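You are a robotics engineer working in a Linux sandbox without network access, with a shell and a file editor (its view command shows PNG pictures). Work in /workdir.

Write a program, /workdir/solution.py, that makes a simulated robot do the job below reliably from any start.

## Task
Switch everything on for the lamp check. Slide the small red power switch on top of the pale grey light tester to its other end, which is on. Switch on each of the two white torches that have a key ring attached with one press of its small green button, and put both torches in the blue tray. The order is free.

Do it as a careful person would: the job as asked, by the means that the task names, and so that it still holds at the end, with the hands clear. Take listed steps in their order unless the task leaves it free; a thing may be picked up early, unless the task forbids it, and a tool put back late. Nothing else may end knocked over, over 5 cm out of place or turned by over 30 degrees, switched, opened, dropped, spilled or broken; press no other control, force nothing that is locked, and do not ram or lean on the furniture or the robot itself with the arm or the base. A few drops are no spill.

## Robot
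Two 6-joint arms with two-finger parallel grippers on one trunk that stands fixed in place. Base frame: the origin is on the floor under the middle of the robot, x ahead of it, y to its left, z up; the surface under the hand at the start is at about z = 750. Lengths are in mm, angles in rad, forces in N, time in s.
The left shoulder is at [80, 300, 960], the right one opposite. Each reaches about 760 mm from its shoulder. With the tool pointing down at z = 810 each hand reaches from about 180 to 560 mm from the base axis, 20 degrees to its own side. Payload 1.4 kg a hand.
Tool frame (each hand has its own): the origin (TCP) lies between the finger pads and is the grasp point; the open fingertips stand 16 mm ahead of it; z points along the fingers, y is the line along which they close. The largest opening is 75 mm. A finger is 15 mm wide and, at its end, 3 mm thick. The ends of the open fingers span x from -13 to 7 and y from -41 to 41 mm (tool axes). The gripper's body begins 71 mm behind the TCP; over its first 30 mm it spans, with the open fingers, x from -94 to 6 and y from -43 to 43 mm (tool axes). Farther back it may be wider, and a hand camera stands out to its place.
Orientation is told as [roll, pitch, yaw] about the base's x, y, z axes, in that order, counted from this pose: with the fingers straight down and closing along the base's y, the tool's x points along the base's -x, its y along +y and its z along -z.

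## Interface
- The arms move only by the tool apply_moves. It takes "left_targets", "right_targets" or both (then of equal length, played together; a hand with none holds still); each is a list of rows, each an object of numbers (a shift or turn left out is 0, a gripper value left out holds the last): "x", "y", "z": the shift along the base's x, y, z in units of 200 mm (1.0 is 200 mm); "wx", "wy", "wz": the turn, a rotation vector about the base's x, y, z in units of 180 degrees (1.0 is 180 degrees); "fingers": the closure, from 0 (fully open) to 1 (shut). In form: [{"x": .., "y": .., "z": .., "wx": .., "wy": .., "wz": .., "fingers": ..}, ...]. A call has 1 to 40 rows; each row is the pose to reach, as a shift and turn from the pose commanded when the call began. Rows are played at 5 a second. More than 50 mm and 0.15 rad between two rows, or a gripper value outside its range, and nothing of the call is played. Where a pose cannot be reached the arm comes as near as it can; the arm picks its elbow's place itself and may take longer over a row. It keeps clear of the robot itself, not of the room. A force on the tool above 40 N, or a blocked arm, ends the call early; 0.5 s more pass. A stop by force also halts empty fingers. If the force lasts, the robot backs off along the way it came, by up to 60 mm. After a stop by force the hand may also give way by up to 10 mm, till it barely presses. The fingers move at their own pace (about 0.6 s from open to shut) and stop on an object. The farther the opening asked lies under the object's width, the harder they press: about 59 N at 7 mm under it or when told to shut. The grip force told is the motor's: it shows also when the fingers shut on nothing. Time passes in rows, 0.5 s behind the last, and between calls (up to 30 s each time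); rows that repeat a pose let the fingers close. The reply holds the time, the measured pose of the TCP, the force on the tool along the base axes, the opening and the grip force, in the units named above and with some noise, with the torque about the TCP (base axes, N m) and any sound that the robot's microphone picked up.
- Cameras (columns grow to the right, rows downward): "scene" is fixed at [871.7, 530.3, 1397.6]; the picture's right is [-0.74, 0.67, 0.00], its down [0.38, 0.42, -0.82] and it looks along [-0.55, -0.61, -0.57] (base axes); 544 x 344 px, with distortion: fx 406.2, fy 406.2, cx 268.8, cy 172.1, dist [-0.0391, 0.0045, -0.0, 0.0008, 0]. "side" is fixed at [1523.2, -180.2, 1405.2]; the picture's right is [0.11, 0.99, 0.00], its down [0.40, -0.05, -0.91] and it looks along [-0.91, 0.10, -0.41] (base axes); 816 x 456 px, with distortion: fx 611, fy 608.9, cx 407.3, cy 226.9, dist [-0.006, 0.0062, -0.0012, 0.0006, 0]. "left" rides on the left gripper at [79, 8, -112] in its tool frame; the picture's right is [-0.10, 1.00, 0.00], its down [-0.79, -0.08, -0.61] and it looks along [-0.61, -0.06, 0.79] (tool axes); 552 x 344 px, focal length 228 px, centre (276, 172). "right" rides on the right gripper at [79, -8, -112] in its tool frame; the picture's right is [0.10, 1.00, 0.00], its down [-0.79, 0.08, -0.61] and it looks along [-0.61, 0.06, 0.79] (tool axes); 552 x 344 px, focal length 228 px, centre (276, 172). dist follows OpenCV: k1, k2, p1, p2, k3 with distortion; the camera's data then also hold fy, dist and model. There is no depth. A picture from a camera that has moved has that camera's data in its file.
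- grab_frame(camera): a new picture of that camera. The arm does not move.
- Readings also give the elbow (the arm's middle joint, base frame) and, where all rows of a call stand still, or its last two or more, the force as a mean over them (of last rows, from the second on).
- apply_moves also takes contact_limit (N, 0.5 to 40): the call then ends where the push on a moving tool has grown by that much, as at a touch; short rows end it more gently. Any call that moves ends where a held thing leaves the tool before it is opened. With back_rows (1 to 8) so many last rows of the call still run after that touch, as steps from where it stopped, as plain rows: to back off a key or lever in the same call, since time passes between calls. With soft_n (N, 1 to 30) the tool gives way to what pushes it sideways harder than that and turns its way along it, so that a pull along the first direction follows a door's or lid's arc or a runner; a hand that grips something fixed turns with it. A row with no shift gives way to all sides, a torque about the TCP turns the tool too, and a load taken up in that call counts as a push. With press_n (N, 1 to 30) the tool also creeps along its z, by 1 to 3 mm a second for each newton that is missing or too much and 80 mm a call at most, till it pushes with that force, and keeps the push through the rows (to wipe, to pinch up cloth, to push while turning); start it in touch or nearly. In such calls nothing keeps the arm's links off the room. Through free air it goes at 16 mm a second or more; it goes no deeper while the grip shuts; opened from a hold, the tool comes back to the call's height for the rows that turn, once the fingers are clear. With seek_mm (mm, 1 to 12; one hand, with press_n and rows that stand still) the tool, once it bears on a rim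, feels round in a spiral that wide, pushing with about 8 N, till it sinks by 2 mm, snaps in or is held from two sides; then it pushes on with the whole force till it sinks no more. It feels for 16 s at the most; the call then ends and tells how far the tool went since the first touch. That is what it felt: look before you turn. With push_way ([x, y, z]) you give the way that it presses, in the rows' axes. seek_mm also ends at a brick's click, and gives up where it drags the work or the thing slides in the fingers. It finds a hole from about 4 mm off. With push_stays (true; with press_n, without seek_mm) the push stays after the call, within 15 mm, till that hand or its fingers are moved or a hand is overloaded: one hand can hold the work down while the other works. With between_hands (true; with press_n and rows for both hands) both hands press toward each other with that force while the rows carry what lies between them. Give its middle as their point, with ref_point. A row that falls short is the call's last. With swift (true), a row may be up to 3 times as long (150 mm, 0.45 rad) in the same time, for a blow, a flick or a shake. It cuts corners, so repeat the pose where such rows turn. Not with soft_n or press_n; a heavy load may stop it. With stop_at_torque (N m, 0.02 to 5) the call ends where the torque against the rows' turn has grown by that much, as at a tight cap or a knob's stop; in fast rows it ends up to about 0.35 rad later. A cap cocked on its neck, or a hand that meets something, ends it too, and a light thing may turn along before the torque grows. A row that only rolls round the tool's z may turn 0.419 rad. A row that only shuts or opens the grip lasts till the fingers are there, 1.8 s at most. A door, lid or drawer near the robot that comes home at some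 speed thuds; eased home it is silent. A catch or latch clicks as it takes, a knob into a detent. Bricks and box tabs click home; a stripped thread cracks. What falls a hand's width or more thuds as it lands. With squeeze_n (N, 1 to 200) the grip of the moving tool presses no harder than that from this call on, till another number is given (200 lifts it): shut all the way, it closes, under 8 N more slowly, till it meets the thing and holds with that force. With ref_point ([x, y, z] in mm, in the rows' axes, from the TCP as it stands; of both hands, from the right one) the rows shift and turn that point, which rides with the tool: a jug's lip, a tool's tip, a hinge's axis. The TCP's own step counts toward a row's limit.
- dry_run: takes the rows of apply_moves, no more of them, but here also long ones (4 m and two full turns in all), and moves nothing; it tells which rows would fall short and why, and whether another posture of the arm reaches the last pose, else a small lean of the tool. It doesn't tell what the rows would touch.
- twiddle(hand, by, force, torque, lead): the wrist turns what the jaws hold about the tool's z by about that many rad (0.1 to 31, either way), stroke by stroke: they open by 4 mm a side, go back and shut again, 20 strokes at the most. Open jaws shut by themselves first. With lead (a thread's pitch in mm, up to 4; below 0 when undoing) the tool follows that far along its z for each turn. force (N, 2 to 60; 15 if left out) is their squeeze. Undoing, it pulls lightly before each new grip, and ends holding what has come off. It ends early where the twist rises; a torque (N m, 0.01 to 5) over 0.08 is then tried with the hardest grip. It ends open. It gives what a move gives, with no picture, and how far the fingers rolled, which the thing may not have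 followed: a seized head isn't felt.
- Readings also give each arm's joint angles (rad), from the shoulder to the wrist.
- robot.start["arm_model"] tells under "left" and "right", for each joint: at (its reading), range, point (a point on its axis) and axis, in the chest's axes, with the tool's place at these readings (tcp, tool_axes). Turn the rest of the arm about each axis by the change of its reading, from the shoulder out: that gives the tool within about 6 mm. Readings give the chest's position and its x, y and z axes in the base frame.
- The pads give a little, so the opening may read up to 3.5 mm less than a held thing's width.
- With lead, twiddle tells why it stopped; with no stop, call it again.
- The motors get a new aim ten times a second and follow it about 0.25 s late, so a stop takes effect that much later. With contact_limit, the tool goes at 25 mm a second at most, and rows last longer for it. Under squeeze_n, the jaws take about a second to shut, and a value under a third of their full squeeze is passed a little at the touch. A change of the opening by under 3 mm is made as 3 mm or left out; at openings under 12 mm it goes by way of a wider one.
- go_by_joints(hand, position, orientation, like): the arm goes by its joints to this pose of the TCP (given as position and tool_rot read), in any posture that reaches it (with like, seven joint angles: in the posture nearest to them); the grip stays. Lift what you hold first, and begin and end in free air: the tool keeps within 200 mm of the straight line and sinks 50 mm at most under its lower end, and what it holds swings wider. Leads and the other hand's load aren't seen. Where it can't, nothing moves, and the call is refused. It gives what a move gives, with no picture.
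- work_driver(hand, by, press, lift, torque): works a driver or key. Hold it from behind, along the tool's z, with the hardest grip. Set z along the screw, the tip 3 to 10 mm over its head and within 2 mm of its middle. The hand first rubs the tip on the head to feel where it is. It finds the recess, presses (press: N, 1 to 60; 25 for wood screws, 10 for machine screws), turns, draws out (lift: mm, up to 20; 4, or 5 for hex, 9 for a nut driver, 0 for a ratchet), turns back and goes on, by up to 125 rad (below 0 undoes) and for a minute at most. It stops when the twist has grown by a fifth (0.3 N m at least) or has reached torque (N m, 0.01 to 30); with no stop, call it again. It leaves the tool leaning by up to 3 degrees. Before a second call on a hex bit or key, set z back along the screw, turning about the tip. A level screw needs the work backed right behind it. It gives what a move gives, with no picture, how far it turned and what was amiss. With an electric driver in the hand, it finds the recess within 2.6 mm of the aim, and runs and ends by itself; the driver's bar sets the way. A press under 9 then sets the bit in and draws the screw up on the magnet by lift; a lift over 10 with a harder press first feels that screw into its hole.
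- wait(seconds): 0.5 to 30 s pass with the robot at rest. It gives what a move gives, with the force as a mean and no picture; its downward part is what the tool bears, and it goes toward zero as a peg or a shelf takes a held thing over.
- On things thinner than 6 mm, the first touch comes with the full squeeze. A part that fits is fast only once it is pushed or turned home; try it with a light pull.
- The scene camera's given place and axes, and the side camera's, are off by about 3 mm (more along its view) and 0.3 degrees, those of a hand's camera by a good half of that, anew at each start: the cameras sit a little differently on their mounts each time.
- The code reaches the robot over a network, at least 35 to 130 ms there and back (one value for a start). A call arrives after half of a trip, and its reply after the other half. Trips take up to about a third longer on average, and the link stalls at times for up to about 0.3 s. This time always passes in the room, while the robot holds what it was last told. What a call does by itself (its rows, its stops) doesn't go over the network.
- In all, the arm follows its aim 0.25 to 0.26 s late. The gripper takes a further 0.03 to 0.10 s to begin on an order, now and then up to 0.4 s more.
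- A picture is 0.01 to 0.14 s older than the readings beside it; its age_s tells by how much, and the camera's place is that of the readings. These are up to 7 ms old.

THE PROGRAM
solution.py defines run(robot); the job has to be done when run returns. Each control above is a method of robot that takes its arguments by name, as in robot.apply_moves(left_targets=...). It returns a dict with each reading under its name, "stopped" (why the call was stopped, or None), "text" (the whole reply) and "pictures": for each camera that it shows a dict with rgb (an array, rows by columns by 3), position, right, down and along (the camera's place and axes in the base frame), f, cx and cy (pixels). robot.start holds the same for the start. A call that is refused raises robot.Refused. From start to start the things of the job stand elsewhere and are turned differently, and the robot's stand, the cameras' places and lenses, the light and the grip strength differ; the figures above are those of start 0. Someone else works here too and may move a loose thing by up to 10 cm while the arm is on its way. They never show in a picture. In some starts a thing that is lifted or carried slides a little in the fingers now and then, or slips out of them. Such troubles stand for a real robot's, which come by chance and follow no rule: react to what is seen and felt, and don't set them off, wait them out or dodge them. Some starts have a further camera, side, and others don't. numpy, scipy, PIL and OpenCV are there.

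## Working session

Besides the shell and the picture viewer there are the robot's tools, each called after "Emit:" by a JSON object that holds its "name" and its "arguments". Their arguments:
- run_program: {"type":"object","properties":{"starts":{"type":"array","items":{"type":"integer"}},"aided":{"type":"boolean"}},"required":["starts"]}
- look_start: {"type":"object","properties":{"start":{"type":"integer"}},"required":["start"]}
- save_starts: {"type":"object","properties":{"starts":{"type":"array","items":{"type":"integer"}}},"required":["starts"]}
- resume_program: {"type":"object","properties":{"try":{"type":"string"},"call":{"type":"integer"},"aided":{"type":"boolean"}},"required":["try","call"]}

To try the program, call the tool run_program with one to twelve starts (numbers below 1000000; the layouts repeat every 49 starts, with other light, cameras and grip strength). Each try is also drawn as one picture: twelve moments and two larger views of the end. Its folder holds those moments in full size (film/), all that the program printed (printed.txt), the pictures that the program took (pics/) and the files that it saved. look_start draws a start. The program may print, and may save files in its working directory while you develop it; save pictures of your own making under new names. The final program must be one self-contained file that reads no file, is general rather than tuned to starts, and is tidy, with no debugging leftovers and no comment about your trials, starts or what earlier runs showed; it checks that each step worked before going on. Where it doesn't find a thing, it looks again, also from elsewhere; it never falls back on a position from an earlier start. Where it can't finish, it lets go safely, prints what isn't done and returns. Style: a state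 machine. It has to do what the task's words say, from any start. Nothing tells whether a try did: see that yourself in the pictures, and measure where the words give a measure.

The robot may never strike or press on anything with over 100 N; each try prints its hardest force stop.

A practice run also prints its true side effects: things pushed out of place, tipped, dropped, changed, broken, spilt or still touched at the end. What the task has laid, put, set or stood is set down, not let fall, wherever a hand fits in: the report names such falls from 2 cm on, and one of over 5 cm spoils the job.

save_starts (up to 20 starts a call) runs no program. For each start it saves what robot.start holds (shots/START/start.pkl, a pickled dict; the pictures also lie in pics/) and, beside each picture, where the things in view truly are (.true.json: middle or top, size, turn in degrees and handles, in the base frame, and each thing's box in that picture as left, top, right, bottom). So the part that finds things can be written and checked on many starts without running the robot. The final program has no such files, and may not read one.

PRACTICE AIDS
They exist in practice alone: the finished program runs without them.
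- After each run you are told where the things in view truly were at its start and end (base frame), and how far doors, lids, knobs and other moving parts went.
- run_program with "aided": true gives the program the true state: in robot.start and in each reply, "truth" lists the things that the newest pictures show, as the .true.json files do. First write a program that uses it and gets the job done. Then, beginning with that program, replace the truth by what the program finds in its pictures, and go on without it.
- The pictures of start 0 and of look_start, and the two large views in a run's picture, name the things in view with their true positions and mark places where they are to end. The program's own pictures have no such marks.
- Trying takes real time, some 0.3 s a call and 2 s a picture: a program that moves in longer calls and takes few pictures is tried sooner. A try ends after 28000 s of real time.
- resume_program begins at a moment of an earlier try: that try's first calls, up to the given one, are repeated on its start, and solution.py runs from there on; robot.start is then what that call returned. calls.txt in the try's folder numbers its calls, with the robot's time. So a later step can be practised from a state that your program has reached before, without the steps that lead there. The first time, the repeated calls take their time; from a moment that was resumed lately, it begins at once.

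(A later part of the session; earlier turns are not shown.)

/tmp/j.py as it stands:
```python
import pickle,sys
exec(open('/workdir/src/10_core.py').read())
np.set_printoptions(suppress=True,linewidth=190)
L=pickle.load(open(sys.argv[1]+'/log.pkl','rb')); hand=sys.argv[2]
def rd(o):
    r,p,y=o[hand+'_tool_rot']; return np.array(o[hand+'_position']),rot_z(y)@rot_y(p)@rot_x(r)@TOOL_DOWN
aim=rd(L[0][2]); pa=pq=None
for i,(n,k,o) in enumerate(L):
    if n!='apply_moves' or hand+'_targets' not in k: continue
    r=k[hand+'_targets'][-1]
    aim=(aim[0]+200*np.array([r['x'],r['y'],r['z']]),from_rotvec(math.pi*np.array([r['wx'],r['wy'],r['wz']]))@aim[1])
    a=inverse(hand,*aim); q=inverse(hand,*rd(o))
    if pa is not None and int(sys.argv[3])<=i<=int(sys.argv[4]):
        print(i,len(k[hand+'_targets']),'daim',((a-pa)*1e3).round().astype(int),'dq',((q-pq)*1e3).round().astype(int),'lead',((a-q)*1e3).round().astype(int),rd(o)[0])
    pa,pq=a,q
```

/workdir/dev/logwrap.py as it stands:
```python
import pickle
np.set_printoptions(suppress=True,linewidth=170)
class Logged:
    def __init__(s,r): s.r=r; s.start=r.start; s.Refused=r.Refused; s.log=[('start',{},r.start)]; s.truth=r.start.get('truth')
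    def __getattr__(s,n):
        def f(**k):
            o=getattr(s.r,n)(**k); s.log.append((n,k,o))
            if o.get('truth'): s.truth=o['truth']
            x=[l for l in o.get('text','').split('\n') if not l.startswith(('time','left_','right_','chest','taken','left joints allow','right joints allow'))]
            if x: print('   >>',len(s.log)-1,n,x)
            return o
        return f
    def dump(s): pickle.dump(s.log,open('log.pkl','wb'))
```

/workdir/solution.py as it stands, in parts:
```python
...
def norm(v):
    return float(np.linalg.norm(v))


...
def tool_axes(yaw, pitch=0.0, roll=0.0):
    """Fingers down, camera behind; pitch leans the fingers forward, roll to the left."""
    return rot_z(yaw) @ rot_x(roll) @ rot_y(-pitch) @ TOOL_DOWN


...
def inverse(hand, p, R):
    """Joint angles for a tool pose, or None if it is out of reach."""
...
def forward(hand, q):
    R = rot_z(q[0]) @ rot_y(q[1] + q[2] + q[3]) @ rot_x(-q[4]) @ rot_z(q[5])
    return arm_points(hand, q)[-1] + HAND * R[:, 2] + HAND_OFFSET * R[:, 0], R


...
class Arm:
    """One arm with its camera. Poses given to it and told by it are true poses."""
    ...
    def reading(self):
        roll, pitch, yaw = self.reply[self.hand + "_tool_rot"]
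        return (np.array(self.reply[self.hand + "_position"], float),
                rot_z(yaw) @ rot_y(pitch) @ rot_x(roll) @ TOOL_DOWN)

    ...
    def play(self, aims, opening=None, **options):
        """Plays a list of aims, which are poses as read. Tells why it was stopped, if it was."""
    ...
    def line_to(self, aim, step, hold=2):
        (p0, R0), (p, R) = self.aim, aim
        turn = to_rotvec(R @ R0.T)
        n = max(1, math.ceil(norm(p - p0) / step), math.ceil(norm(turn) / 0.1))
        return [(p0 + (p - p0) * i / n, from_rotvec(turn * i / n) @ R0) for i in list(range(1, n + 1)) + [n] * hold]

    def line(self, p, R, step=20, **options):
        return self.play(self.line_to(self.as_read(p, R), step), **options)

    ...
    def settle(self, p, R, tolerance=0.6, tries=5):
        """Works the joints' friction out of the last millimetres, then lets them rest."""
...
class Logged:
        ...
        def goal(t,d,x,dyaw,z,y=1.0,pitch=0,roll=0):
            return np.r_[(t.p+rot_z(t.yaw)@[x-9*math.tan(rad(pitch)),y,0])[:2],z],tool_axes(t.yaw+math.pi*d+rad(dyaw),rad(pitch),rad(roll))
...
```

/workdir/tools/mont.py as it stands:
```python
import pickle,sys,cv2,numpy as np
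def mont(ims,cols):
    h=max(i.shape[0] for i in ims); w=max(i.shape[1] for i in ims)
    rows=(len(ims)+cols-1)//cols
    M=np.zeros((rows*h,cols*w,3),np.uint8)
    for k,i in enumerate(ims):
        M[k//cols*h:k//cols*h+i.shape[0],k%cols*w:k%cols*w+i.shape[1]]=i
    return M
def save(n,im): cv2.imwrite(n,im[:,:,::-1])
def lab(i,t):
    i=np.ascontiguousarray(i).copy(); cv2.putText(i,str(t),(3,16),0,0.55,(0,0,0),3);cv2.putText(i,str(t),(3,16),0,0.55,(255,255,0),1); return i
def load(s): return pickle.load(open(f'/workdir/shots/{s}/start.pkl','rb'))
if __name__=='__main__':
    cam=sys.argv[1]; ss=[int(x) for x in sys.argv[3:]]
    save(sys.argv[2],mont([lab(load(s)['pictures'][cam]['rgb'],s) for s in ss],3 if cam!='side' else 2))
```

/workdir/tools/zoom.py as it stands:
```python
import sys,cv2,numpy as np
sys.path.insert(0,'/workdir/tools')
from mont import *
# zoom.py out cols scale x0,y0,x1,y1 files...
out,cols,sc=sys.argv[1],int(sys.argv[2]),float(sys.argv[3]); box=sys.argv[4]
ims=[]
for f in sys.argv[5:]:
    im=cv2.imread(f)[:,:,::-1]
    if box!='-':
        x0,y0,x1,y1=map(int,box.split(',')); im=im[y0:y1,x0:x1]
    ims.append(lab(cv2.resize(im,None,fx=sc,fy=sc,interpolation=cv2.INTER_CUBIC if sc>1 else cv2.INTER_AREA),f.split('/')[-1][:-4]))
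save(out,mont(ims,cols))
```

Emit:
{"name": "run_program", "arguments": {"starts": [13,20,24], "aided": true}}

```text
start 13: the program ran to its end; ended at 222 s after 191 calls; force stops 0; side effects: none; picture: runs/011_start13/film.png
truly, at the start (base frame, mm): tester power slider middle [497.0, 221.0, 817.0], slid to 0.0 (shut 0.0, open 10.0); torch middle [390.0, -23.0, 762.0], turned -17.0 degrees; blue parts tray middle [444.0, -291.0, 770.0], turned 164.0 degrees; torch middle [549.0, -59.0, 762.0], turned 74.0 degrees; light tester middle [440.0, 250.0, 781.0], turned -90.0 degrees; press ram middle [640.0, 470.0, 910.0], slid to -0.0 (shut 0.0, open 52.0); mating upper half middle [620.0, 138.0, 757.0], turned 41.0 degrees; press lever middle [589.0, 512.0, 1002.0], turned to -0.0 degrees (shut 0.0, open 100.0); hair tie middle [717.0, -362.0, 811.0], turned 90.0 degrees; lower shell middle [635.0, 99.0, 757.0], turned 71.0 degrees; tuck box lid middle [720.0, -370.0, 804.0], turned to -0.0 degrees (shut 0.0, open 150.0); index card middle [560.0, -570.0, 751.0], turned 90.0 degrees; tuck box middle [717.0, -370.0, 777.0], turned 90.0 degrees; mating upper half middle [699.0, 135.0, 755.0], turned 161.0 degrees; mating upper half middle [680.0, 93.0, 757.0], turned -166.0 degrees; light module middle [634.0, 39.0, 757.0], turned -131.0 degrees
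truly, at the end (base frame, mm): tester power slider middle [497.0, 221.0, 817.0], slid to 0.0 (shut 0.0, open 10.0); torch middle [383.0, -12.0, 762.0], turned -56.0 degrees; blue parts tray middle [444.0, -291.0, 770.0], turned 164.0 degrees; torch middle [549.0, -59.0, 762.0], turned 74.0 degrees; light tester middle [440.0, 250.0, 781.0], turned -90.0 degrees; light module middle [631.0, -20.0, 755.0], turned -96.0 degrees; light module middle [634.0, 39.0, 757.0], turned -131.0 degrees; lower shell middle [635.0, 99.0, 757.0], turned 71.0 degrees; mating upper half middle [620.0, 138.0, 757.0], turned 41.0 degrees; light module middle [666.0, 23.0, 757.0], turned -106.0 degrees; light module middle [673.0, -5.0, 757.0], turned 59.0 degrees; light module middle [670.0, -59.0, 755.0], turned -80.0 degrees; press ram middle [640.0, 470.0, 910.0], slid to -0.0 (shut 0.0, open 52.0); press lever middle [589.0, 512.0, 1002.0], turned to -0.0 degrees (shut 0.0, open 100.0); mating upper half middle [680.0, 93.0, 757.0], turned -166.0 degrees; mating upper half middle [691.0, 63.0, 759.0], turned 112.0 degrees
truly, parts that move: tester power slider slides from 0 (shut) to 10 (open) mm: 0 at the start, 0 to 0 on the way, 0 at the end; press ram slides from 0 (shut) to 52 (open) mm: -0 at the start, -0 to -0 on the way, -0 at the end; press lever turns from 0 (shut) to 100 (open) degrees: -0 at the start, -0 to -0 on the way, -0 at the end; tuck box lid turns from 0 (shut) to 150 (open) degrees: -0 at the start, -0 to -0 on the way, -0 at the end

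start 20: the program ran to its end; ended at 162 s after 130 calls; force stops 0; side effects: none; picture: runs/011_start20/film.png
truly, at the start (base frame, mm): tester power slider middle [547.0, 221.0, 817.0], slid to 0.0 (shut 0.0, open 10.0); torch middle [417.0, -44.0, 762.0], turned 13.0 degrees; blue parts tray middle [377.0, -264.0, 770.0], turned -77.0 degrees; torch middle [596.0, 45.0, 762.0], turned 4.0 degrees; light tester middle [490.0, 250.0, 781.0], turned -90.0 degrees; press ram middle [690.0, 470.0, 910.0], slid to -0.0 (shut 0.0, open 52.0); press lever middle [639.0, 512.0, 1002.0], turned to -0.0 degrees (shut 0.0, open 100.0); mating upper half middle [670.0, 138.0, 757.0], turned 41.0 degrees; index card middle [610.0, -570.0, 751.0], turned 90.0 degrees; lower shell middle [685.0, 99.0, 757.0], turned 71.0 degrees; hair tie middle [767.0, -362.0, 811.0], turned 90.0 degrees; tuck box lid middle [770.0, -370.0, 804.0], turned to -0.0 degrees (shut 0.0, open 150.0); microfibre cloth middle [398.0, -663.0, 753.0], its own corners [[506.0, -765.0, 753.0], [501.0, -561.0, 753.0], [295.0, -565.0, 753.0], [300.0, -769.0, 754.0]], 100% lying open; tuck box middle [767.0, -370.0, 777.0], turned 90.0 degrees; screw jar middle [560.0, 660.0, 780.0], turned 90.0 degrees; light module middle [684.0, 39.0, 757.0], turned -131.0 degrees
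truly, at the end (base frame, mm): tester power slider middle [547.0, 221.0, 817.0], slid to 0.0 (shut 0.0, open 10.0); torch middle [409.0, -39.0, 762.0], turned -11.0 degrees; blue parts tray middle [377.0, -264.0, 770.0], turned -77.0 degrees; torch middle [596.0, 45.0, 762.0], turned 4.0 degrees; light tester middle [490.0, 250.0, 781.0], turned -90.0 degrees; light module middle [681.0, -20.0, 755.0], turned -96.0 degrees; light module middle [684.0, 39.0, 757.0], turned -131.0 degrees; lower shell middle [685.0, 99.0, 757.0], turned 71.0 degrees; light module middle [720.0, -59.0, 755.0], turned -80.0 degrees; light module middle [723.0, -5.0, 757.0], turned 59.0 degrees; light module middle [716.0, 23.0, 757.0], turned -106.0 degrees; mating upper half middle [670.0, 138.0, 757.0], turned 41.0 degrees; press ram middle [690.0, 470.0, 910.0], slid to -0.0 (shut 0.0, open 52.0); mating upper half middle [741.0, 63.0, 759.0], turned 112.0 degrees; press lever middle [639.0, 512.0, 1002.0], turned to -0.0 degrees (shut 0.0, open 100.0); mating upper half middle [730.0, 93.0, 757.0], turned -166.0 degrees
truly, parts that move: tester power slider slides from 0 (shut) to 10 (open) mm: 0 at the start, 0 to 0 on the way, 0 at the end; press ram slides from 0 (shut) to 52 (open) mm: -0 at the start, -0 to -0 on the way, -0 at the end; press lever turns from 0 (shut) to 100 (open) degrees: -0 at the start, -0 to -0 on the way, -0 at the end; tuck box lid turns from 0 (shut) to 150 (open) degrees: -0 at the start, -0 to -0 on the way, -0 at the end

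start 24: the program ran to its end; ended at 177 s after 152 calls; force stops 0; side effects: none; picture: runs/011_start24/film.png
truly, at the start (base frame, mm): tester power slider middle [547.0, 221.0, 817.0], slid to 0.0 (shut 0.0, open 10.0); torch middle [399.0, 123.0, 762.0], turned -16.0 degrees; blue parts tray middle [463.0, -200.0, 770.0], turned -81.0 degrees; torch middle [594.0, 135.0, 762.0], turned -49.0 degrees; light tester middle [490.0, 250.0, 781.0], turned -90.0 degrees; press ram middle [690.0, 470.0, 910.0], slid to -0.0 (shut 0.0, open 52.0); mating upper half middle [670.0, 138.0, 757.0], turned 41.0 degrees; index card middle [610.0, -570.0, 751.0], turned 90.0 degrees; lower shell middle [685.0, 99.0, 757.0], turned 71.0 degrees; hair tie middle [767.0, -362.0, 811.0], turned 90.0 degrees; microfibre cloth middle [398.0, -663.0, 753.0], its own corners [[506.0, -765.0, 753.0], [501.0, -561.0, 753.0], [295.0, -565.0, 753.0], [300.0, -769.0, 754.0]], 100% lying open; tuck box lid middle [770.0, -370.0, 804.0], turned to -0.0 degrees (shut 0.0, open 150.0); tuck box middle [767.0, -370.0, 777.0], turned 90.0 degrees; light module middle [684.0, 39.0, 757.0], turned -131.0 degrees; mating upper half middle [749.0, 135.0, 755.0], turned 161.0 degrees; screw jar middle [560.0, 660.0, 780.0], turned 90.0 degrees
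truly, at the end (base frame, mm): tester power slider middle [547.0, 221.0, 817.0], slid to 0.0 (shut 0.0, open 10.0); torch middle [393.0, 129.0, 762.0], turned -42.0 degrees; blue parts tray middle [463.0, -200.0, 770.0], turned -81.0 degrees; torch middle [594.0, 135.0, 762.0], turned -49.0 degrees; light tester middle [490.0, 250.0, 781.0], turned -90.0 degrees; mating upper half middle [670.0, 138.0, 757.0], turned 41.0 degrees; lower shell middle [685.0, 99.0, 757.0], turned 71.0 degrees; light module middle [684.0, 39.0, 757.0], turned -131.0 degrees; light module middle [681.0, -20.0, 755.0], turned -96.0 degrees; light module middle [716.0, 23.0, 757.0], turned -106.0 degrees; mating upper half middle [730.0, 93.0, 757.0], turned -166.0 degrees; light module middle [723.0, -5.0, 757.0], turned 59.0 degrees; mating upper half middle [741.0, 63.0, 759.0], turned 112.0 degrees; mating upper half middle [749.0, 135.0, 755.0], turned 161.0 degrees; light module middle [720.0, -59.0, 755.0], turned -80.0 degrees; index card middle [610.0, -570.0, 751.0], turned 90.0 degrees
truly, parts that move: tester power slider slides from 0 (shut) to 10 (open) mm: 0 at the start, 0 to 0 on the way, 0 at the end; press ram slides from 0 (shut) to 52 (open) mm: -0 at the start, -0 to -0 on the way, -0 at the end; tuck box lid turns from 0 (shut) to 150 (open) degrees: -0 at the start, -0 to -0 on the way, -0 at the end
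```

```bash
cd /workdir; for s in 13 20 24; do cat runs/011_start$s/res.txt | sort -k8,8 | cut -c1-200; done; grep -h settle runs/011_start*/dbg.txt | awk '{print $2}' | tr '\n' ' '
```

```text
13 (0.4488091062907278, 1, 1)
x8.0 dy8 z774.3 y-0.5 p0 | true [ 7.4 -0.5] 773.6 (29.5, 5.0, 0) 2.89 1.11 moved [ 0.1 -1. ] -0.3 0.66
x8.3 dy6 z773.8 y-0.5 p0 | true [ 8.5 -1.3] 773.5 (28.9, 6.7, 1) 1.21 2.74 moved [-0.4 -1.4] -2.9 0.74
x8.7 dy7 z775.4 y1.1 p0 | true [ 7.3 -2.2] 771.9 (28.6, 9.5, 1) 2.59 1.07 moved [-0.4 -0.4] -1.4 0.72
x10.3 dy6 z774.7 y0.9 p0 | true [10.3  2. ] 774.9 (28.2, 10.4, 1) 1.15 2.61 moved [-0.8  1.8] -2.4 0.75
x11.2 dy7 z774.9 y0.3 p0 | true [10.3 -0.2] 774.0 (28.8, 7.1, 1) 1.27 2.77 moved [-0.4  0.2] -4.1 0.67
x10.7 dy5 z772.7 y2.4 p0 | true [10.6  0.2] 771.9 (28.3, 7.2, 1) 2.33 1.11 moved [-0.6 -0.2] -3.5 0.61
x11.3 dy8 z773.4 y1.9 p0 | true [10.8  1.7] 772.4 (27.6, 9.6, 1) 1.09 2.33 moved [-1.3  0.4] -0.4 0.68
x11.6 dy4 z773.2 y1.2 p0 | true [11.4  0.9] 773.9 (27.8, 6.4, 1) 2.26 0.97 moved [-1.5 -0.5] -2.8 0.71
x10.6 dy6 z774.1 y-0.3 p0 | true [11.7  0.7] 775.6 (27.1, 8.4, 1) 1.01 2.29 moved [-1.1  0.1] -3.7 0.72
x9.2 dy5 z774.1 y1.5 p0 | true [8.5 0.7] 772.6 (29.4, 4.4, 0) 2.65 1.21 moved [-0.3 -1.9] -0.6 0.81
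x9.4 dy6 z775.4 y-0.3 p0 | true [8.5 2. ] 774.8 (28.6, 7.4, 1) 2.91 1.23 moved [-1.   1.9] -2.8 0.82
x10.6 dy8 z772.6 y1.3 p0 | true [8.6 0.4] 772.2 (28.6, 10.5, 1) 1.05 2.4 moved [-1.1  0.7] -3.8 0.74
x8.0 dy6 z775.0 y0.7 p0 | true [8.6 0.9] 775.0 (28.6, 7.6, 1) 2.76 1.1 moved [-0.8  0.6] -2.8 0.71
x8.2 dy6 z774.7 y1.7 p0 | true [8.9 1.8] 774.3 (28.8, 6.8, 1) 2.75 1.17 moved [-0.7  1.5] -2.0 0.73
x9.8 dy4 z774.9 y1.0 p0 | true [9.  2.3] 773.8 (28.1, 58.5, 1) 1.06 2.71 moved [-0.8  2.4] -1.7 0.54
x9.9 dy8 z775.3 y2.1 p0 | true [9.2 0.1] 773.4 (28.6, 10.1, 1) 1.16 2.56 moved [-0.2  0.4] -2.8 0.78
20 (0.3388000263774651, 1, 1)
x9.3 dy8 z773.1 y0.0 p0 | true [ 9.6 -0.6] 774.9 (28.9, 6.6, 1) 1.49 3.6 moved [-0.3 -1.1] -2.1 0.82
x8.6 dy9 z775.3 y2.1 p0 | true [6.4 2.5] 774.4 (29.8, 7.2, 1) 3.44 1.48 moved [-0.6  1.4] -1.2 0.81
x7.9 dy10 z772.7 y-0.4 p0 | true [7.1 0.8] 773.2 (29.8, 6.1, 1) 3.1 1.39 moved [-0.2 -0.6] -0.8 0.82
x8.8 dy11 z773.3 y1.9 p0 | true [7.9 1.6] 773.4 (29.5, 5.7, 1) 1.47 3.26 moved [-1.   0.7] -2.7 0.78
x8.2 dy10 z774.9 y1.1 p0 | true [8.  1.5] 774.6 (29.4, 3.6, 1) 1.42 3.29 moved [-0.5  0.7] -1.6 0.83
x8.2 dy10 z773.4 y2.3 p0 | true [8.2 1.3] 773.4 (29.2, 6.4, 1) 3.43 1.52 moved [-0.4  0.5] -2.2 0.88
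x9.9 dy10 z773.2 y0.9 p0 | true [8.3 1. ] 771.6 (29.2, 10.2, 1) 3.12 1.45 moved [-0.5 -0.1] -1.8 0.73
x9.5 dy11 z772.7 y0.5 p0 | true [8.6 1.2] 772.5 (29.4, 3.9, 1) 3.08 1.47 moved [-2.   1.5] -3.7 0.83
x9.3 dy10 z775.5 y0.6 p0 | true [9.5 0.9] 775.8 (28.6, 8.3, 1) 1.35 3.1 moved [-0.5  0.2] -2.4 0.93
x9.3 dy10 z774.8 y0.6 p0 | true [9.6 1.1] 774.9 (28.6, 6.8, 1) 3.19 1.48 moved [-0.5 -0. ] -2.0 0.82
x9.4 dy11 z775.1 y1.8 p0 | true [9.6 2.3] 775.2 (27.8, 51.4, 1) 1.48 3.06 moved [-0.8  0.8] -1.5 0.83
x9.6 dy9 z773.0 y0.9 p0 | true [9.7 1.6] 772.6 (28.8, 6.9, 1) 1.37 2.94 moved [-0.7  0.6] -2.1 0.81
24 (0.5428336539540248, 0, 1)
x10.3 dy3 z772.0 y-0.2 p15 | true [ 7.5 -0.7] 771.7 (29.1, 6.4, 0) 2.77 1.3 moved [-0.  -1.2] 0.1 0.7
x9.7 dy3 z771.7 y0.3 p15 | true [ 6.7 -1.2] 769.2 (29.7, 5.8, 0) 1.18 1.17 moved [ 0.3 -1.7] 0.6 0.77
x8.1 dy3 z773.6 y0.0 p15 | true [5.  0.3] 773.0 (29.7, 6.2, 0) 2.92 2.84 moved [ 0.1 -0.5] -0.0 0.7
x9.5 dy4 z772.2 y-0.1 p15 | true [5.7 1.1] 771.2 (29.7, 4.6, 0) 2.73 2.7 moved [-0.   0.1] 0.1 0.76
x8.9 dy6 z772.5 y-0.1 p15 | true [6.5 0.4] 772.5 (29.4, 5.6, 1) 1.25 2.72 moved [-0.4 -0.4] -0.7 0.76
x10.6 dy4 z773.8 y2.2 p15 | true [7.1 1.3] 774.0 (28.8, 9.8, 1) 1.19 2.54 moved [-0.8  1.3] -2.5 0.8
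x9.7 dy3 z774.3 y2.2 p15 | true [7.5 0.7] 774.6 (28.8, 6.5, 1) 2.59 1.25 moved [-0.6  0.8] -2.9 0.73
x10.2 dy6 z773.8 y0.8 p15 | true [7.6 1. ] 773.5 (28.8, 8.4, 1) 2.52 1.17 moved [-0.9  0.9] -2.7 0.81
x9.5 dy5 z771.8 y1.3 p15 | true [7.7 0.5] 772.1 (28.8, 8.0, 1) 2.67 1.25 moved [-0.7  0.6] -2.9 0.72
x9.9 dy4 z773.1 y-0.4 p15 | true [8.  0.8] 773.1 (28.8, 6.2, 1) 1.2 2.47 moved [-0.8  0.9] -2.8 0.82
x9.5 dy3 z773.1 y2.3 p15 | true [8.1 1.3] 773.2 (28.2, 48.6, 1) 1.17 2.44 moved [-0.9  1.6] -3.1 0.72
x11.9 dy5 z773.4 y-0.4 p15 | true [8.6 0.5] 772.5 (28.2, 49.0, 1) 1.23 2.5 moved [-0.5  0.1] -3.1 0.76
x10.5 dy5 z773.0 y1.5 p15 | true [8.8 1.2] 773.6 (27.6, 2.2, 1) 1.16 2.04 moved [-1.5  0.4] -2.0 0.81
x11.5 dy3 z774.0 y1.8 p15 | true [9.3 0.6] 774.5 (27.3, 4.6, 1) 2.21 1.14 moved [-1.5  0.1] -5.0 0.75
4 4 4 4 4 4 4 4 4 4 4 1 4 4 4 4 2 4 4 4 2 4 3 4 4 3 4 4 4 4 1 4 1 1 4 4 4 4 1 4 3 4 
```

```bash
cd /workdir; grep -h settle runs/011_start13/dbg.txt | cut -c10- | tr '\n' ' '; python /tmp/j.py runs/011_start13 right 16 44; P=runs/011_start13/pics; python tools/zoom.py v/a.png 3 2.4 180,20,400,220 $(ls $P/*right.png | sed -n '5p;8p') $(ls runs/011_start24/pics/*left.png | sed -n '6p')
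```

```text
 4 [-0.8 -0.7 -0.6]  4 [-0.  -0.1 -0.3]  4 [-0.5 -0.1 -1.1]  4 [0.3 0.6 0.1]  4 [-0.2  1.3 -1. ]  4 [-3.1 -2.6 -3.6]  4 [-1.4 -0.7 -0.1]  4 [ 0.  -0.2  0.6]  4 [1.2 0.5 1.8]  4 [-1.6 -1.2 -0.7]  4 [0.7 0.3 0.4]  1 [-0.1  0.1 -0.3]  4 [-1.6 -1.2 -2.1]  4 [-1.2  0.1 -1.6]  4 [-0.4 -0.4 -0.4]  4 [ 2.1  1.4 -0.4] 16 4 daim [0 0 0 0 0 0] dq [ -1  -1   3 -10   0  -2] lead [ 1  1 -4  2  1  0] [397.6 -17.8 774. ]
19 3 daim [ -2 -16  31 -17   2  57] dq [  1  -1  25 -12   0  54] lead [ -1 -15   3  -3   3   3] [393.4 -18.5 769. ]
20 3 daim [ -1 -15   3  -3   3   3] dq [-3 -4 -3  2  2  2] lead [  0 -25   9  -8   4   5] [395.2 -18.5 771.5]
21 3 daim [  3 -10   6  -5   1   2] dq [  3 -15   5  -9  -1   6] lead [  1 -21  10  -3   6   0] [397.3 -15.6 776.5]
22 4 daim [-1 33  1  9  3 -8] dq [ 1  2  5  5  6 -6] lead [-1 10  5  0  3 -2] [393.4 -16.7 774.8]
23 3 daim [ -3   2 -13  -1  -8   1] dq [-1  4 -6  1 -4  2] lead [-3  8 -1 -2 -1 -4] [395.  -16.8 774.1]
24 3 daim [ -1 -18   6  -2   1  -1] dq [-2  0 -1  1  0 -2] lead [ -3 -10   6  -5  -1  -4] [395.5 -17.3 774.5]
25 2 daim [ 3 10 -6  5  1  4] dq [ 0  1 -1  0  0  0] lead [ 0 -1  1  0  0  0] [395.5 -17.1 774.3]
27 8 daim [0 0 0 0 0 0] dq [0 0 0 0 0 0] lead [-1 -1  1  0  0 -1] [395.4 -16.9 774.2]
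28 4 daim [0 0 0 0 0 0] dq [0 0 0 0 0 0] lead [-1 -1  1  0  0 -1] [395.4 -16.9 774.2]
31 3 daim [ -6  12 -22   9   1   4] dq [ -3   2 -17   7   0   2] lead [-4 10 -4  2  0  1] [399.4 -15.4 777.2]
32 3 daim [-4 10 -4  2  0  1] dq [ -4  13 -11  12   0   0] lead [-3  6  3 -7  0  2] [399.3 -17.7 774.2]
33 3 daim [  1 -18   7 -10   0   1] dq [ -2  -2   2 -12   0   1] lead [-1 -9  8 -6  0  2] [401.7 -16.8 774.4]
34 3 daim [ 5 -1  5  9  0  0] dq [ 2 -1 15  8  0  0] lead [  2 -10  -2  -5   0   2] [395.4 -20.  771.8]
35 3 daim [  0  -1 -11  -6   0   0] dq [ 0  1 -8 -9 -1  0] lead [  2 -11  -5  -2   0   3] [399.4 -17.3 773. ]
36 3 daim [ 0 -1 -2  6  1  0] dq [ 0  0 -1  2  0  0] lead [  1 -12  -5   3   1   3] [399.4 -17.1 773.4]
37 2 daim [-1 12  5 -3 -1 -3] dq [ 0 -1  3 -3  0  0] lead [ 0  1 -3  3  0  0] [399.1 -17.3 772.9]
39 8 daim [0 0 0 0 0 0] dq [ 0  1 -3  4  0  0] lead [ 0 -1  0 -2  0  0] [398.9 -17.5 773. ]
40 4 daim [0 0 0 0 0 0] dq [ 0 -2  4 -5  0  0] lead [ 0  1 -4  3  0  0] [399.  -17.4 772.9]
43 3 daim [  4 -23  36 -14   0  44] dq [ 2 -4 26 -6  1 39] lead [  2 -18   5  -5  -1   4] [393.  -19.  768.9]
44 3 daim [  2 -18   5  -5  -1   4] dq [  1 -23   9 -10  -1   8] lead [  3 -14   1   0  -1   1] [395.7 -16.2 776.4]
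```

View /workdir/v/a.png

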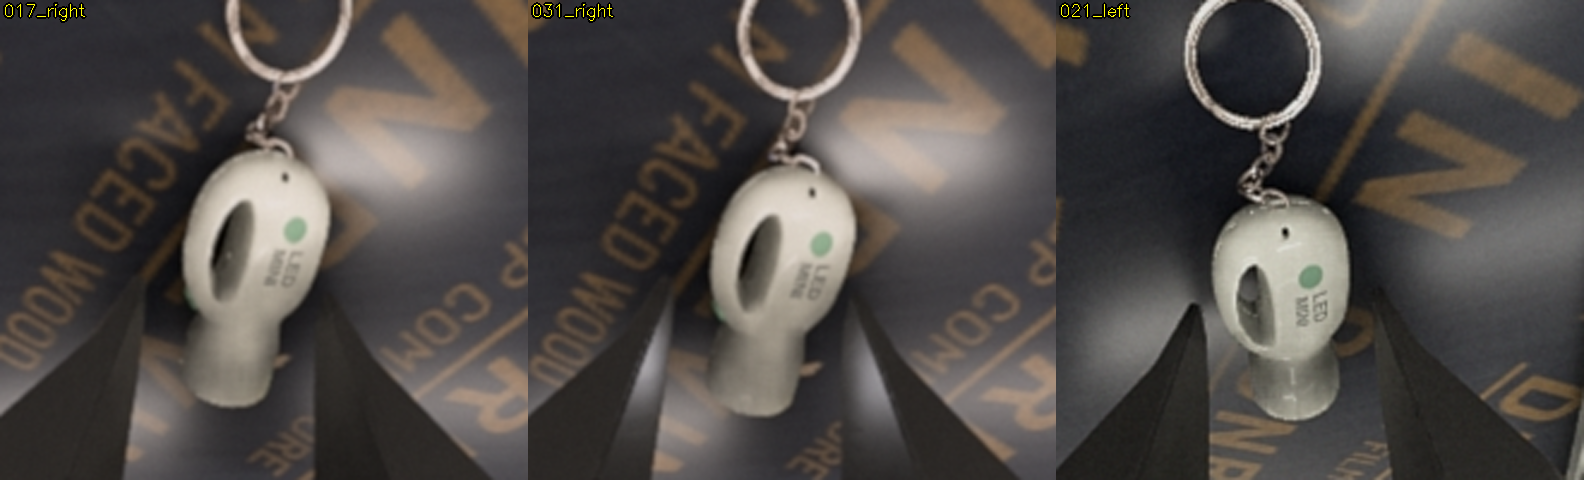

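```bash
cd /workdir; cat > dev/e8.py <<'EOF'
import sys,os
def m1(A,goal,gain=0.7,hold=5,tries=5,tol=0.7):
    wanted=inverse(A.hand,*goal)
    for i in range(tries):
        now=A.reading()
        if norm(now[0]-goal[0])<tol: break
        q,aimed=inverse(A.hand,*now),inverse(A.hand,*A.aim)
        way=np.sign(wanted-q)
        slack=np.maximum(A.FRICTION-(aimed-q)*way,0)*(np.abs(wanted-q)>0.0015)
        A.play(A.line_to(forward(A.hand,aimed+slack*way+gain*(wanted-q)),10,hold=hold))
    A.play(A.line_to(A.reading(),10,hold=1))
def m2(A,goal,amp=(5,18,10,10,7,7),n=12,k=2,tries=3,tol=0.8):
    wanted=inverse(A.hand,*goal); c=wanted+A.bias
    for i in range(tries):
        A.play([forward(A.hand,c+np.array(amp)*1e-3*(-1)**j*(1-j/n)) for j in range(n+1) for _ in range(k)]+[forward(A.hand,c)])
        if norm(A.reading()[0]-goal[0])<tol: break
        c=c+0.8*(wanted-inverse(A.hand,*A.reading()))
def m3(A,goal,tries=4,tol=0.8):
    off=np.array([0,0,-3.5])
    for i in range(tries):
        A.play(A.line_to((goal[0]+off+[0,0,14],goal[1]),10,hold=2))
        A.play(A.line_to((goal[0]+off,goal[1]),2.5,hold=3))
        e=goal[0]-A.reading()[0]
        if norm(e)<tol: break
        off=off+e
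    A.play(A.line_to(A.reading(),10,hold=1))
def m4(A,goal,tries=6,tol=0.7):
    for i in range(tries):
        e=goal[0]-A.reading()[0]
        if norm(e)<tol: break
        A.play(A.line_to((A.aim[0]+e,goal[1]),10,hold=3))
    A.play(A.line_to(A.reading(),10,hold=1))
def run(robot):
    r=Logged(robot); rng=np.random.default_rng(1)
    out=open('res.txt','w'); so=sys.stdout; sys.stdout=open('dbg.txt','w')
    try:
        A=Arm(r,'right',None); A.bias=np.zeros(6)
        for name,m in (('m0',lambda A,g:A.settle(*g)),('m1',m1),('m2',m2),('m2k1',lambda A,g:m2(A,g,amp=(7,24,14,14,10,10),n=20,k=1)),('m3',m3),('m4',m4)):
            E=[];N=[]
            for k in range(10):
                if k%2==0:
                    base=np.array([rng.uniform(330,430),rng.uniform(-150,0),850]); R=tool_axes(rng.uniform(-0.5,1.8))
                    A.line(base+[0,0,25],R)
                g=(base+rng.uniform(-2,2,3),R); A.line(*g,10); n0=len(r.log)
                m(A,g); N.append(len(r.log)-n0); A.play([A.aim]*8); E.append(A.reading()[0]-g[0])
            E=np.array(E); print(name,'rms',np.sqrt((E**2).mean(0)).round(2),'max',np.abs(E).max(0).round(1),'calls',np.mean(N),file=out,flush=True)
    finally:
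        r.dump(); sys.stdout=so
EOF
cat src/*.py dev/logwrap.py dev/e8.py > solution.py
```

```text
(no output)
```

Emit:
{"name": "run_program", "arguments": {"starts": [13,20], "aided": true}}

```text
start 13: the program ran to its end; ended at 903 s after 426 calls; force stops 0; side effects: none; picture: runs/012_start13/film.png
truly, at the start (base frame, mm): tester power slider middle [497.0, 221.0, 817.0], slid to 0.0 (shut 0.0, open 10.0); torch middle [390.0, -23.0, 762.0], turned -17.0 degrees; blue parts tray middle [444.0, -291.0, 770.0], turned 164.0 degrees; torch middle [549.0, -59.0, 762.0], turned 74.0 degrees; light tester middle [440.0, 250.0, 781.0], turned -90.0 degrees; press ram middle [640.0, 470.0, 910.0], slid to -0.0 (shut 0.0, open 52.0); mating upper half middle [620.0, 138.0, 757.0], turned 41.0 degrees; press lever middle [589.0, 512.0, 1002.0], turned to -0.0 degrees (shut 0.0, open 100.0); hair tie middle [717.0, -362.0, 811.0], turned 90.0 degrees; lower shell middle [635.0, 99.0, 757.0], turned 71.0 degrees; tuck box lid middle [720.0, -370.0, 804.0], turned to -0.0 degrees (shut 0.0, open 150.0); index card middle [560.0, -570.0, 751.0], turned 90.0 degrees; tuck box middle [717.0, -370.0, 777.0], turned 90.0 degrees; mating upper half middle [699.0, 135.0, 755.0], turned 161.0 degrees; mating upper half middle [680.0, 93.0, 757.0], turned -166.0 degrees; light module middle [634.0, 39.0, 757.0], turned -131.0 degrees
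truly, at the end (base frame, mm): tester power slider middle [497.0, 221.0, 817.0], slid to 0.0 (shut 0.0, open 10.0); torch button middle [393.0, -35.0, 764.0], slid to -0.0 (shut 0.0, open 1.0); torch middle [390.0, -23.0, 762.0], turned -17.0 degrees; blue parts tray middle [444.0, -291.0, 770.0], turned 164.0 degrees; torch middle [549.0, -59.0, 762.0], turned 74.0 degrees; light tester middle [440.0, 250.0, 781.0], turned -90.0 degrees; light module middle [631.0, -20.0, 755.0], turned -96.0 degrees; light module middle [670.0, -59.0, 755.0], turned -80.0 degrees; light module middle [634.0, 39.0, 757.0], turned -131.0 degrees; light module middle [673.0, -5.0, 757.0], turned 59.0 degrees; light module middle [666.0, 23.0, 757.0], turned -106.0 degrees; press ram middle [640.0, 470.0, 910.0], slid to -0.0 (shut 0.0, open 52.0); mating upper half middle [620.0, 138.0, 757.0], turned 41.0 degrees; press lever middle [589.0, 512.0, 1002.0], turned to -0.0 degrees (shut 0.0, open 100.0); lower shell middle [635.0, 99.0, 757.0], turned 71.0 degrees; light module middle [727.0, -107.0, 757.0], turned -17.0 degrees
truly, parts that move: tester power slider slides from 0 (shut) to 10 (open) mm: 0 at the start, 0 to 0 on the way, 0 at the end; press ram slides from 0 (shut) to 52 (open) mm: -0 at the start, -0 to -0 on the way, -0 at the end; press lever turns from 0 (shut) to 100 (open) degrees: -0 at the start, -0 to -0 on the way, -0 at the end; tuck box lid turns from 0 (shut) to 150 (open) degrees: -0 at the start, -0 to -0 on the way, -0 at the end; torch button slides from 0 (shut) to 1 (open) mm: -0 at the start, -0 to -0 on the way, -0 at the end

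start 20: the program ran to its end; ended at 929 s after 437 calls; force stops 0; side effects: none; picture: runs/012_start20/film.png
truly, at the start (base frame, mm): tester power slider middle [547.0, 221.0, 817.0], slid to 0.0 (shut 0.0, open 10.0); torch middle [417.0, -44.0, 762.0], turned 13.0 degrees; blue parts tray middle [377.0, -264.0, 770.0], turned -77.0 degrees; torch middle [596.0, 45.0, 762.0], turned 4.0 degrees; light tester middle [490.0, 250.0, 781.0], turned -90.0 degrees; press ram middle [690.0, 470.0, 910.0], slid to -0.0 (shut 0.0, open 52.0); press lever middle [639.0, 512.0, 1002.0], turned to -0.0 degrees (shut 0.0, open 100.0); mating upper half middle [670.0, 138.0, 757.0], turned 41.0 degrees; index card middle [610.0, -570.0, 751.0], turned 90.0 degrees; lower shell middle [685.0, 99.0, 757.0], turned 71.0 degrees; hair tie middle [767.0, -362.0, 811.0], turned 90.0 degrees; tuck box lid middle [770.0, -370.0, 804.0], turned to -0.0 degrees (shut 0.0, open 150.0); microfibre cloth middle [398.0, -663.0, 753.0], its own corners [[506.0, -765.0, 753.0], [501.0, -561.0, 753.0], [295.0, -565.0, 753.0], [300.0, -769.0, 754.0]], 100% lying open; tuck box middle [767.0, -370.0, 777.0], turned 90.0 degrees; screw jar middle [560.0, 660.0, 780.0], turned 90.0 degrees; light module middle [684.0, 39.0, 757.0], turned -131.0 degrees
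truly, at the end (base frame, mm): tester power slider middle [547.0, 221.0, 817.0], slid to 0.0 (shut 0.0, open 10.0); torch middle [417.0, -44.0, 762.0], turned 13.0 degrees; blue parts tray middle [377.0, -264.0, 770.0], turned -77.0 degrees; torch middle [596.0, 45.0, 762.0], turned 4.0 degrees; light tester middle [490.0, 250.0, 781.0], turned -90.0 degrees; light module middle [681.0, -20.0, 755.0], turned -96.0 degrees; light module middle [684.0, 39.0, 757.0], turned -131.0 degrees; light module middle [720.0, -59.0, 755.0], turned -80.0 degrees; light module middle [723.0, -5.0, 757.0], turned 59.0 degrees; light module middle [716.0, 23.0, 757.0], turned -106.0 degrees; press ram middle [690.0, 470.0, 910.0], slid to -0.0 (shut 0.0, open 52.0); press lever middle [639.0, 512.0, 1002.0], turned to -0.0 degrees (shut 0.0, open 100.0); mating upper half middle [670.0, 138.0, 757.0], turned 41.0 degrees; lower shell middle [685.0, 99.0, 757.0], turned 71.0 degrees; light module middle [777.0, -107.0, 757.0], turned -17.0 degrees; light module middle [765.0, -25.0, 757.0], turned -95.0 degrees
truly, parts that move: tester power slider slides from 0 (shut) to 10 (open) mm: 0 at the start, 0 to 0 on the way, 0 at the end; press ram slides from 0 (shut) to 52 (open) mm: -0 at the start, -0 to -0 on the way, -0 at the end; press lever turns from 0 (shut) to 100 (open) degrees: -0 at the start, -0 to -0 on the way, -0 at the end; tuck box lid turns from 0 (shut) to 150 (open) degrees: -0 at the start, -0 to -0 on the way, -0 at the end
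```

```bash
cd /workdir; cat runs/012_start*/res.txt
```

```text
m0 rms [0.71 0.62 0.77] max [1.6 1.1 1.3] calls 4.3
m1 rms [0.76 0.63 1.25] max [1.6 1.1 2.1] calls 4.6
m2 rms [0.67 0.47 0.67] max [1.8 1.2 1.4] calls 2.4
m2k1 rms [0.88 0.72 1.66] max [1.8 1.2 2.9] calls 3.0
m3 rms [0.42 0.37 0.66] max [0.9 0.7 1.3] calls 7.8
m4 rms [0.77 0.81 1.1 ] max [1.1 1.8 2.1] calls 5.5
m0 rms [0.52 0.51 1.03] max [1.  1.  2.3] calls 5.3
m1 rms [0.65 0.45 0.96] max [1.5 0.8 2.7] calls 4.6
m2 rms [0.76 0.67 1.02] max [1.3 1.1 2.5] calls 2.6
m2k1 rms [0.5  0.39 1.08] max [0.9 0.7 2.3] calls 2.6
m3 rms [0.77 0.33 1.51] max [1.5 0.6 3.3] calls 8.2
m4 rms [0.75 0.86 1.79] max [1.4 2.1 5.1] calls 5.4
```

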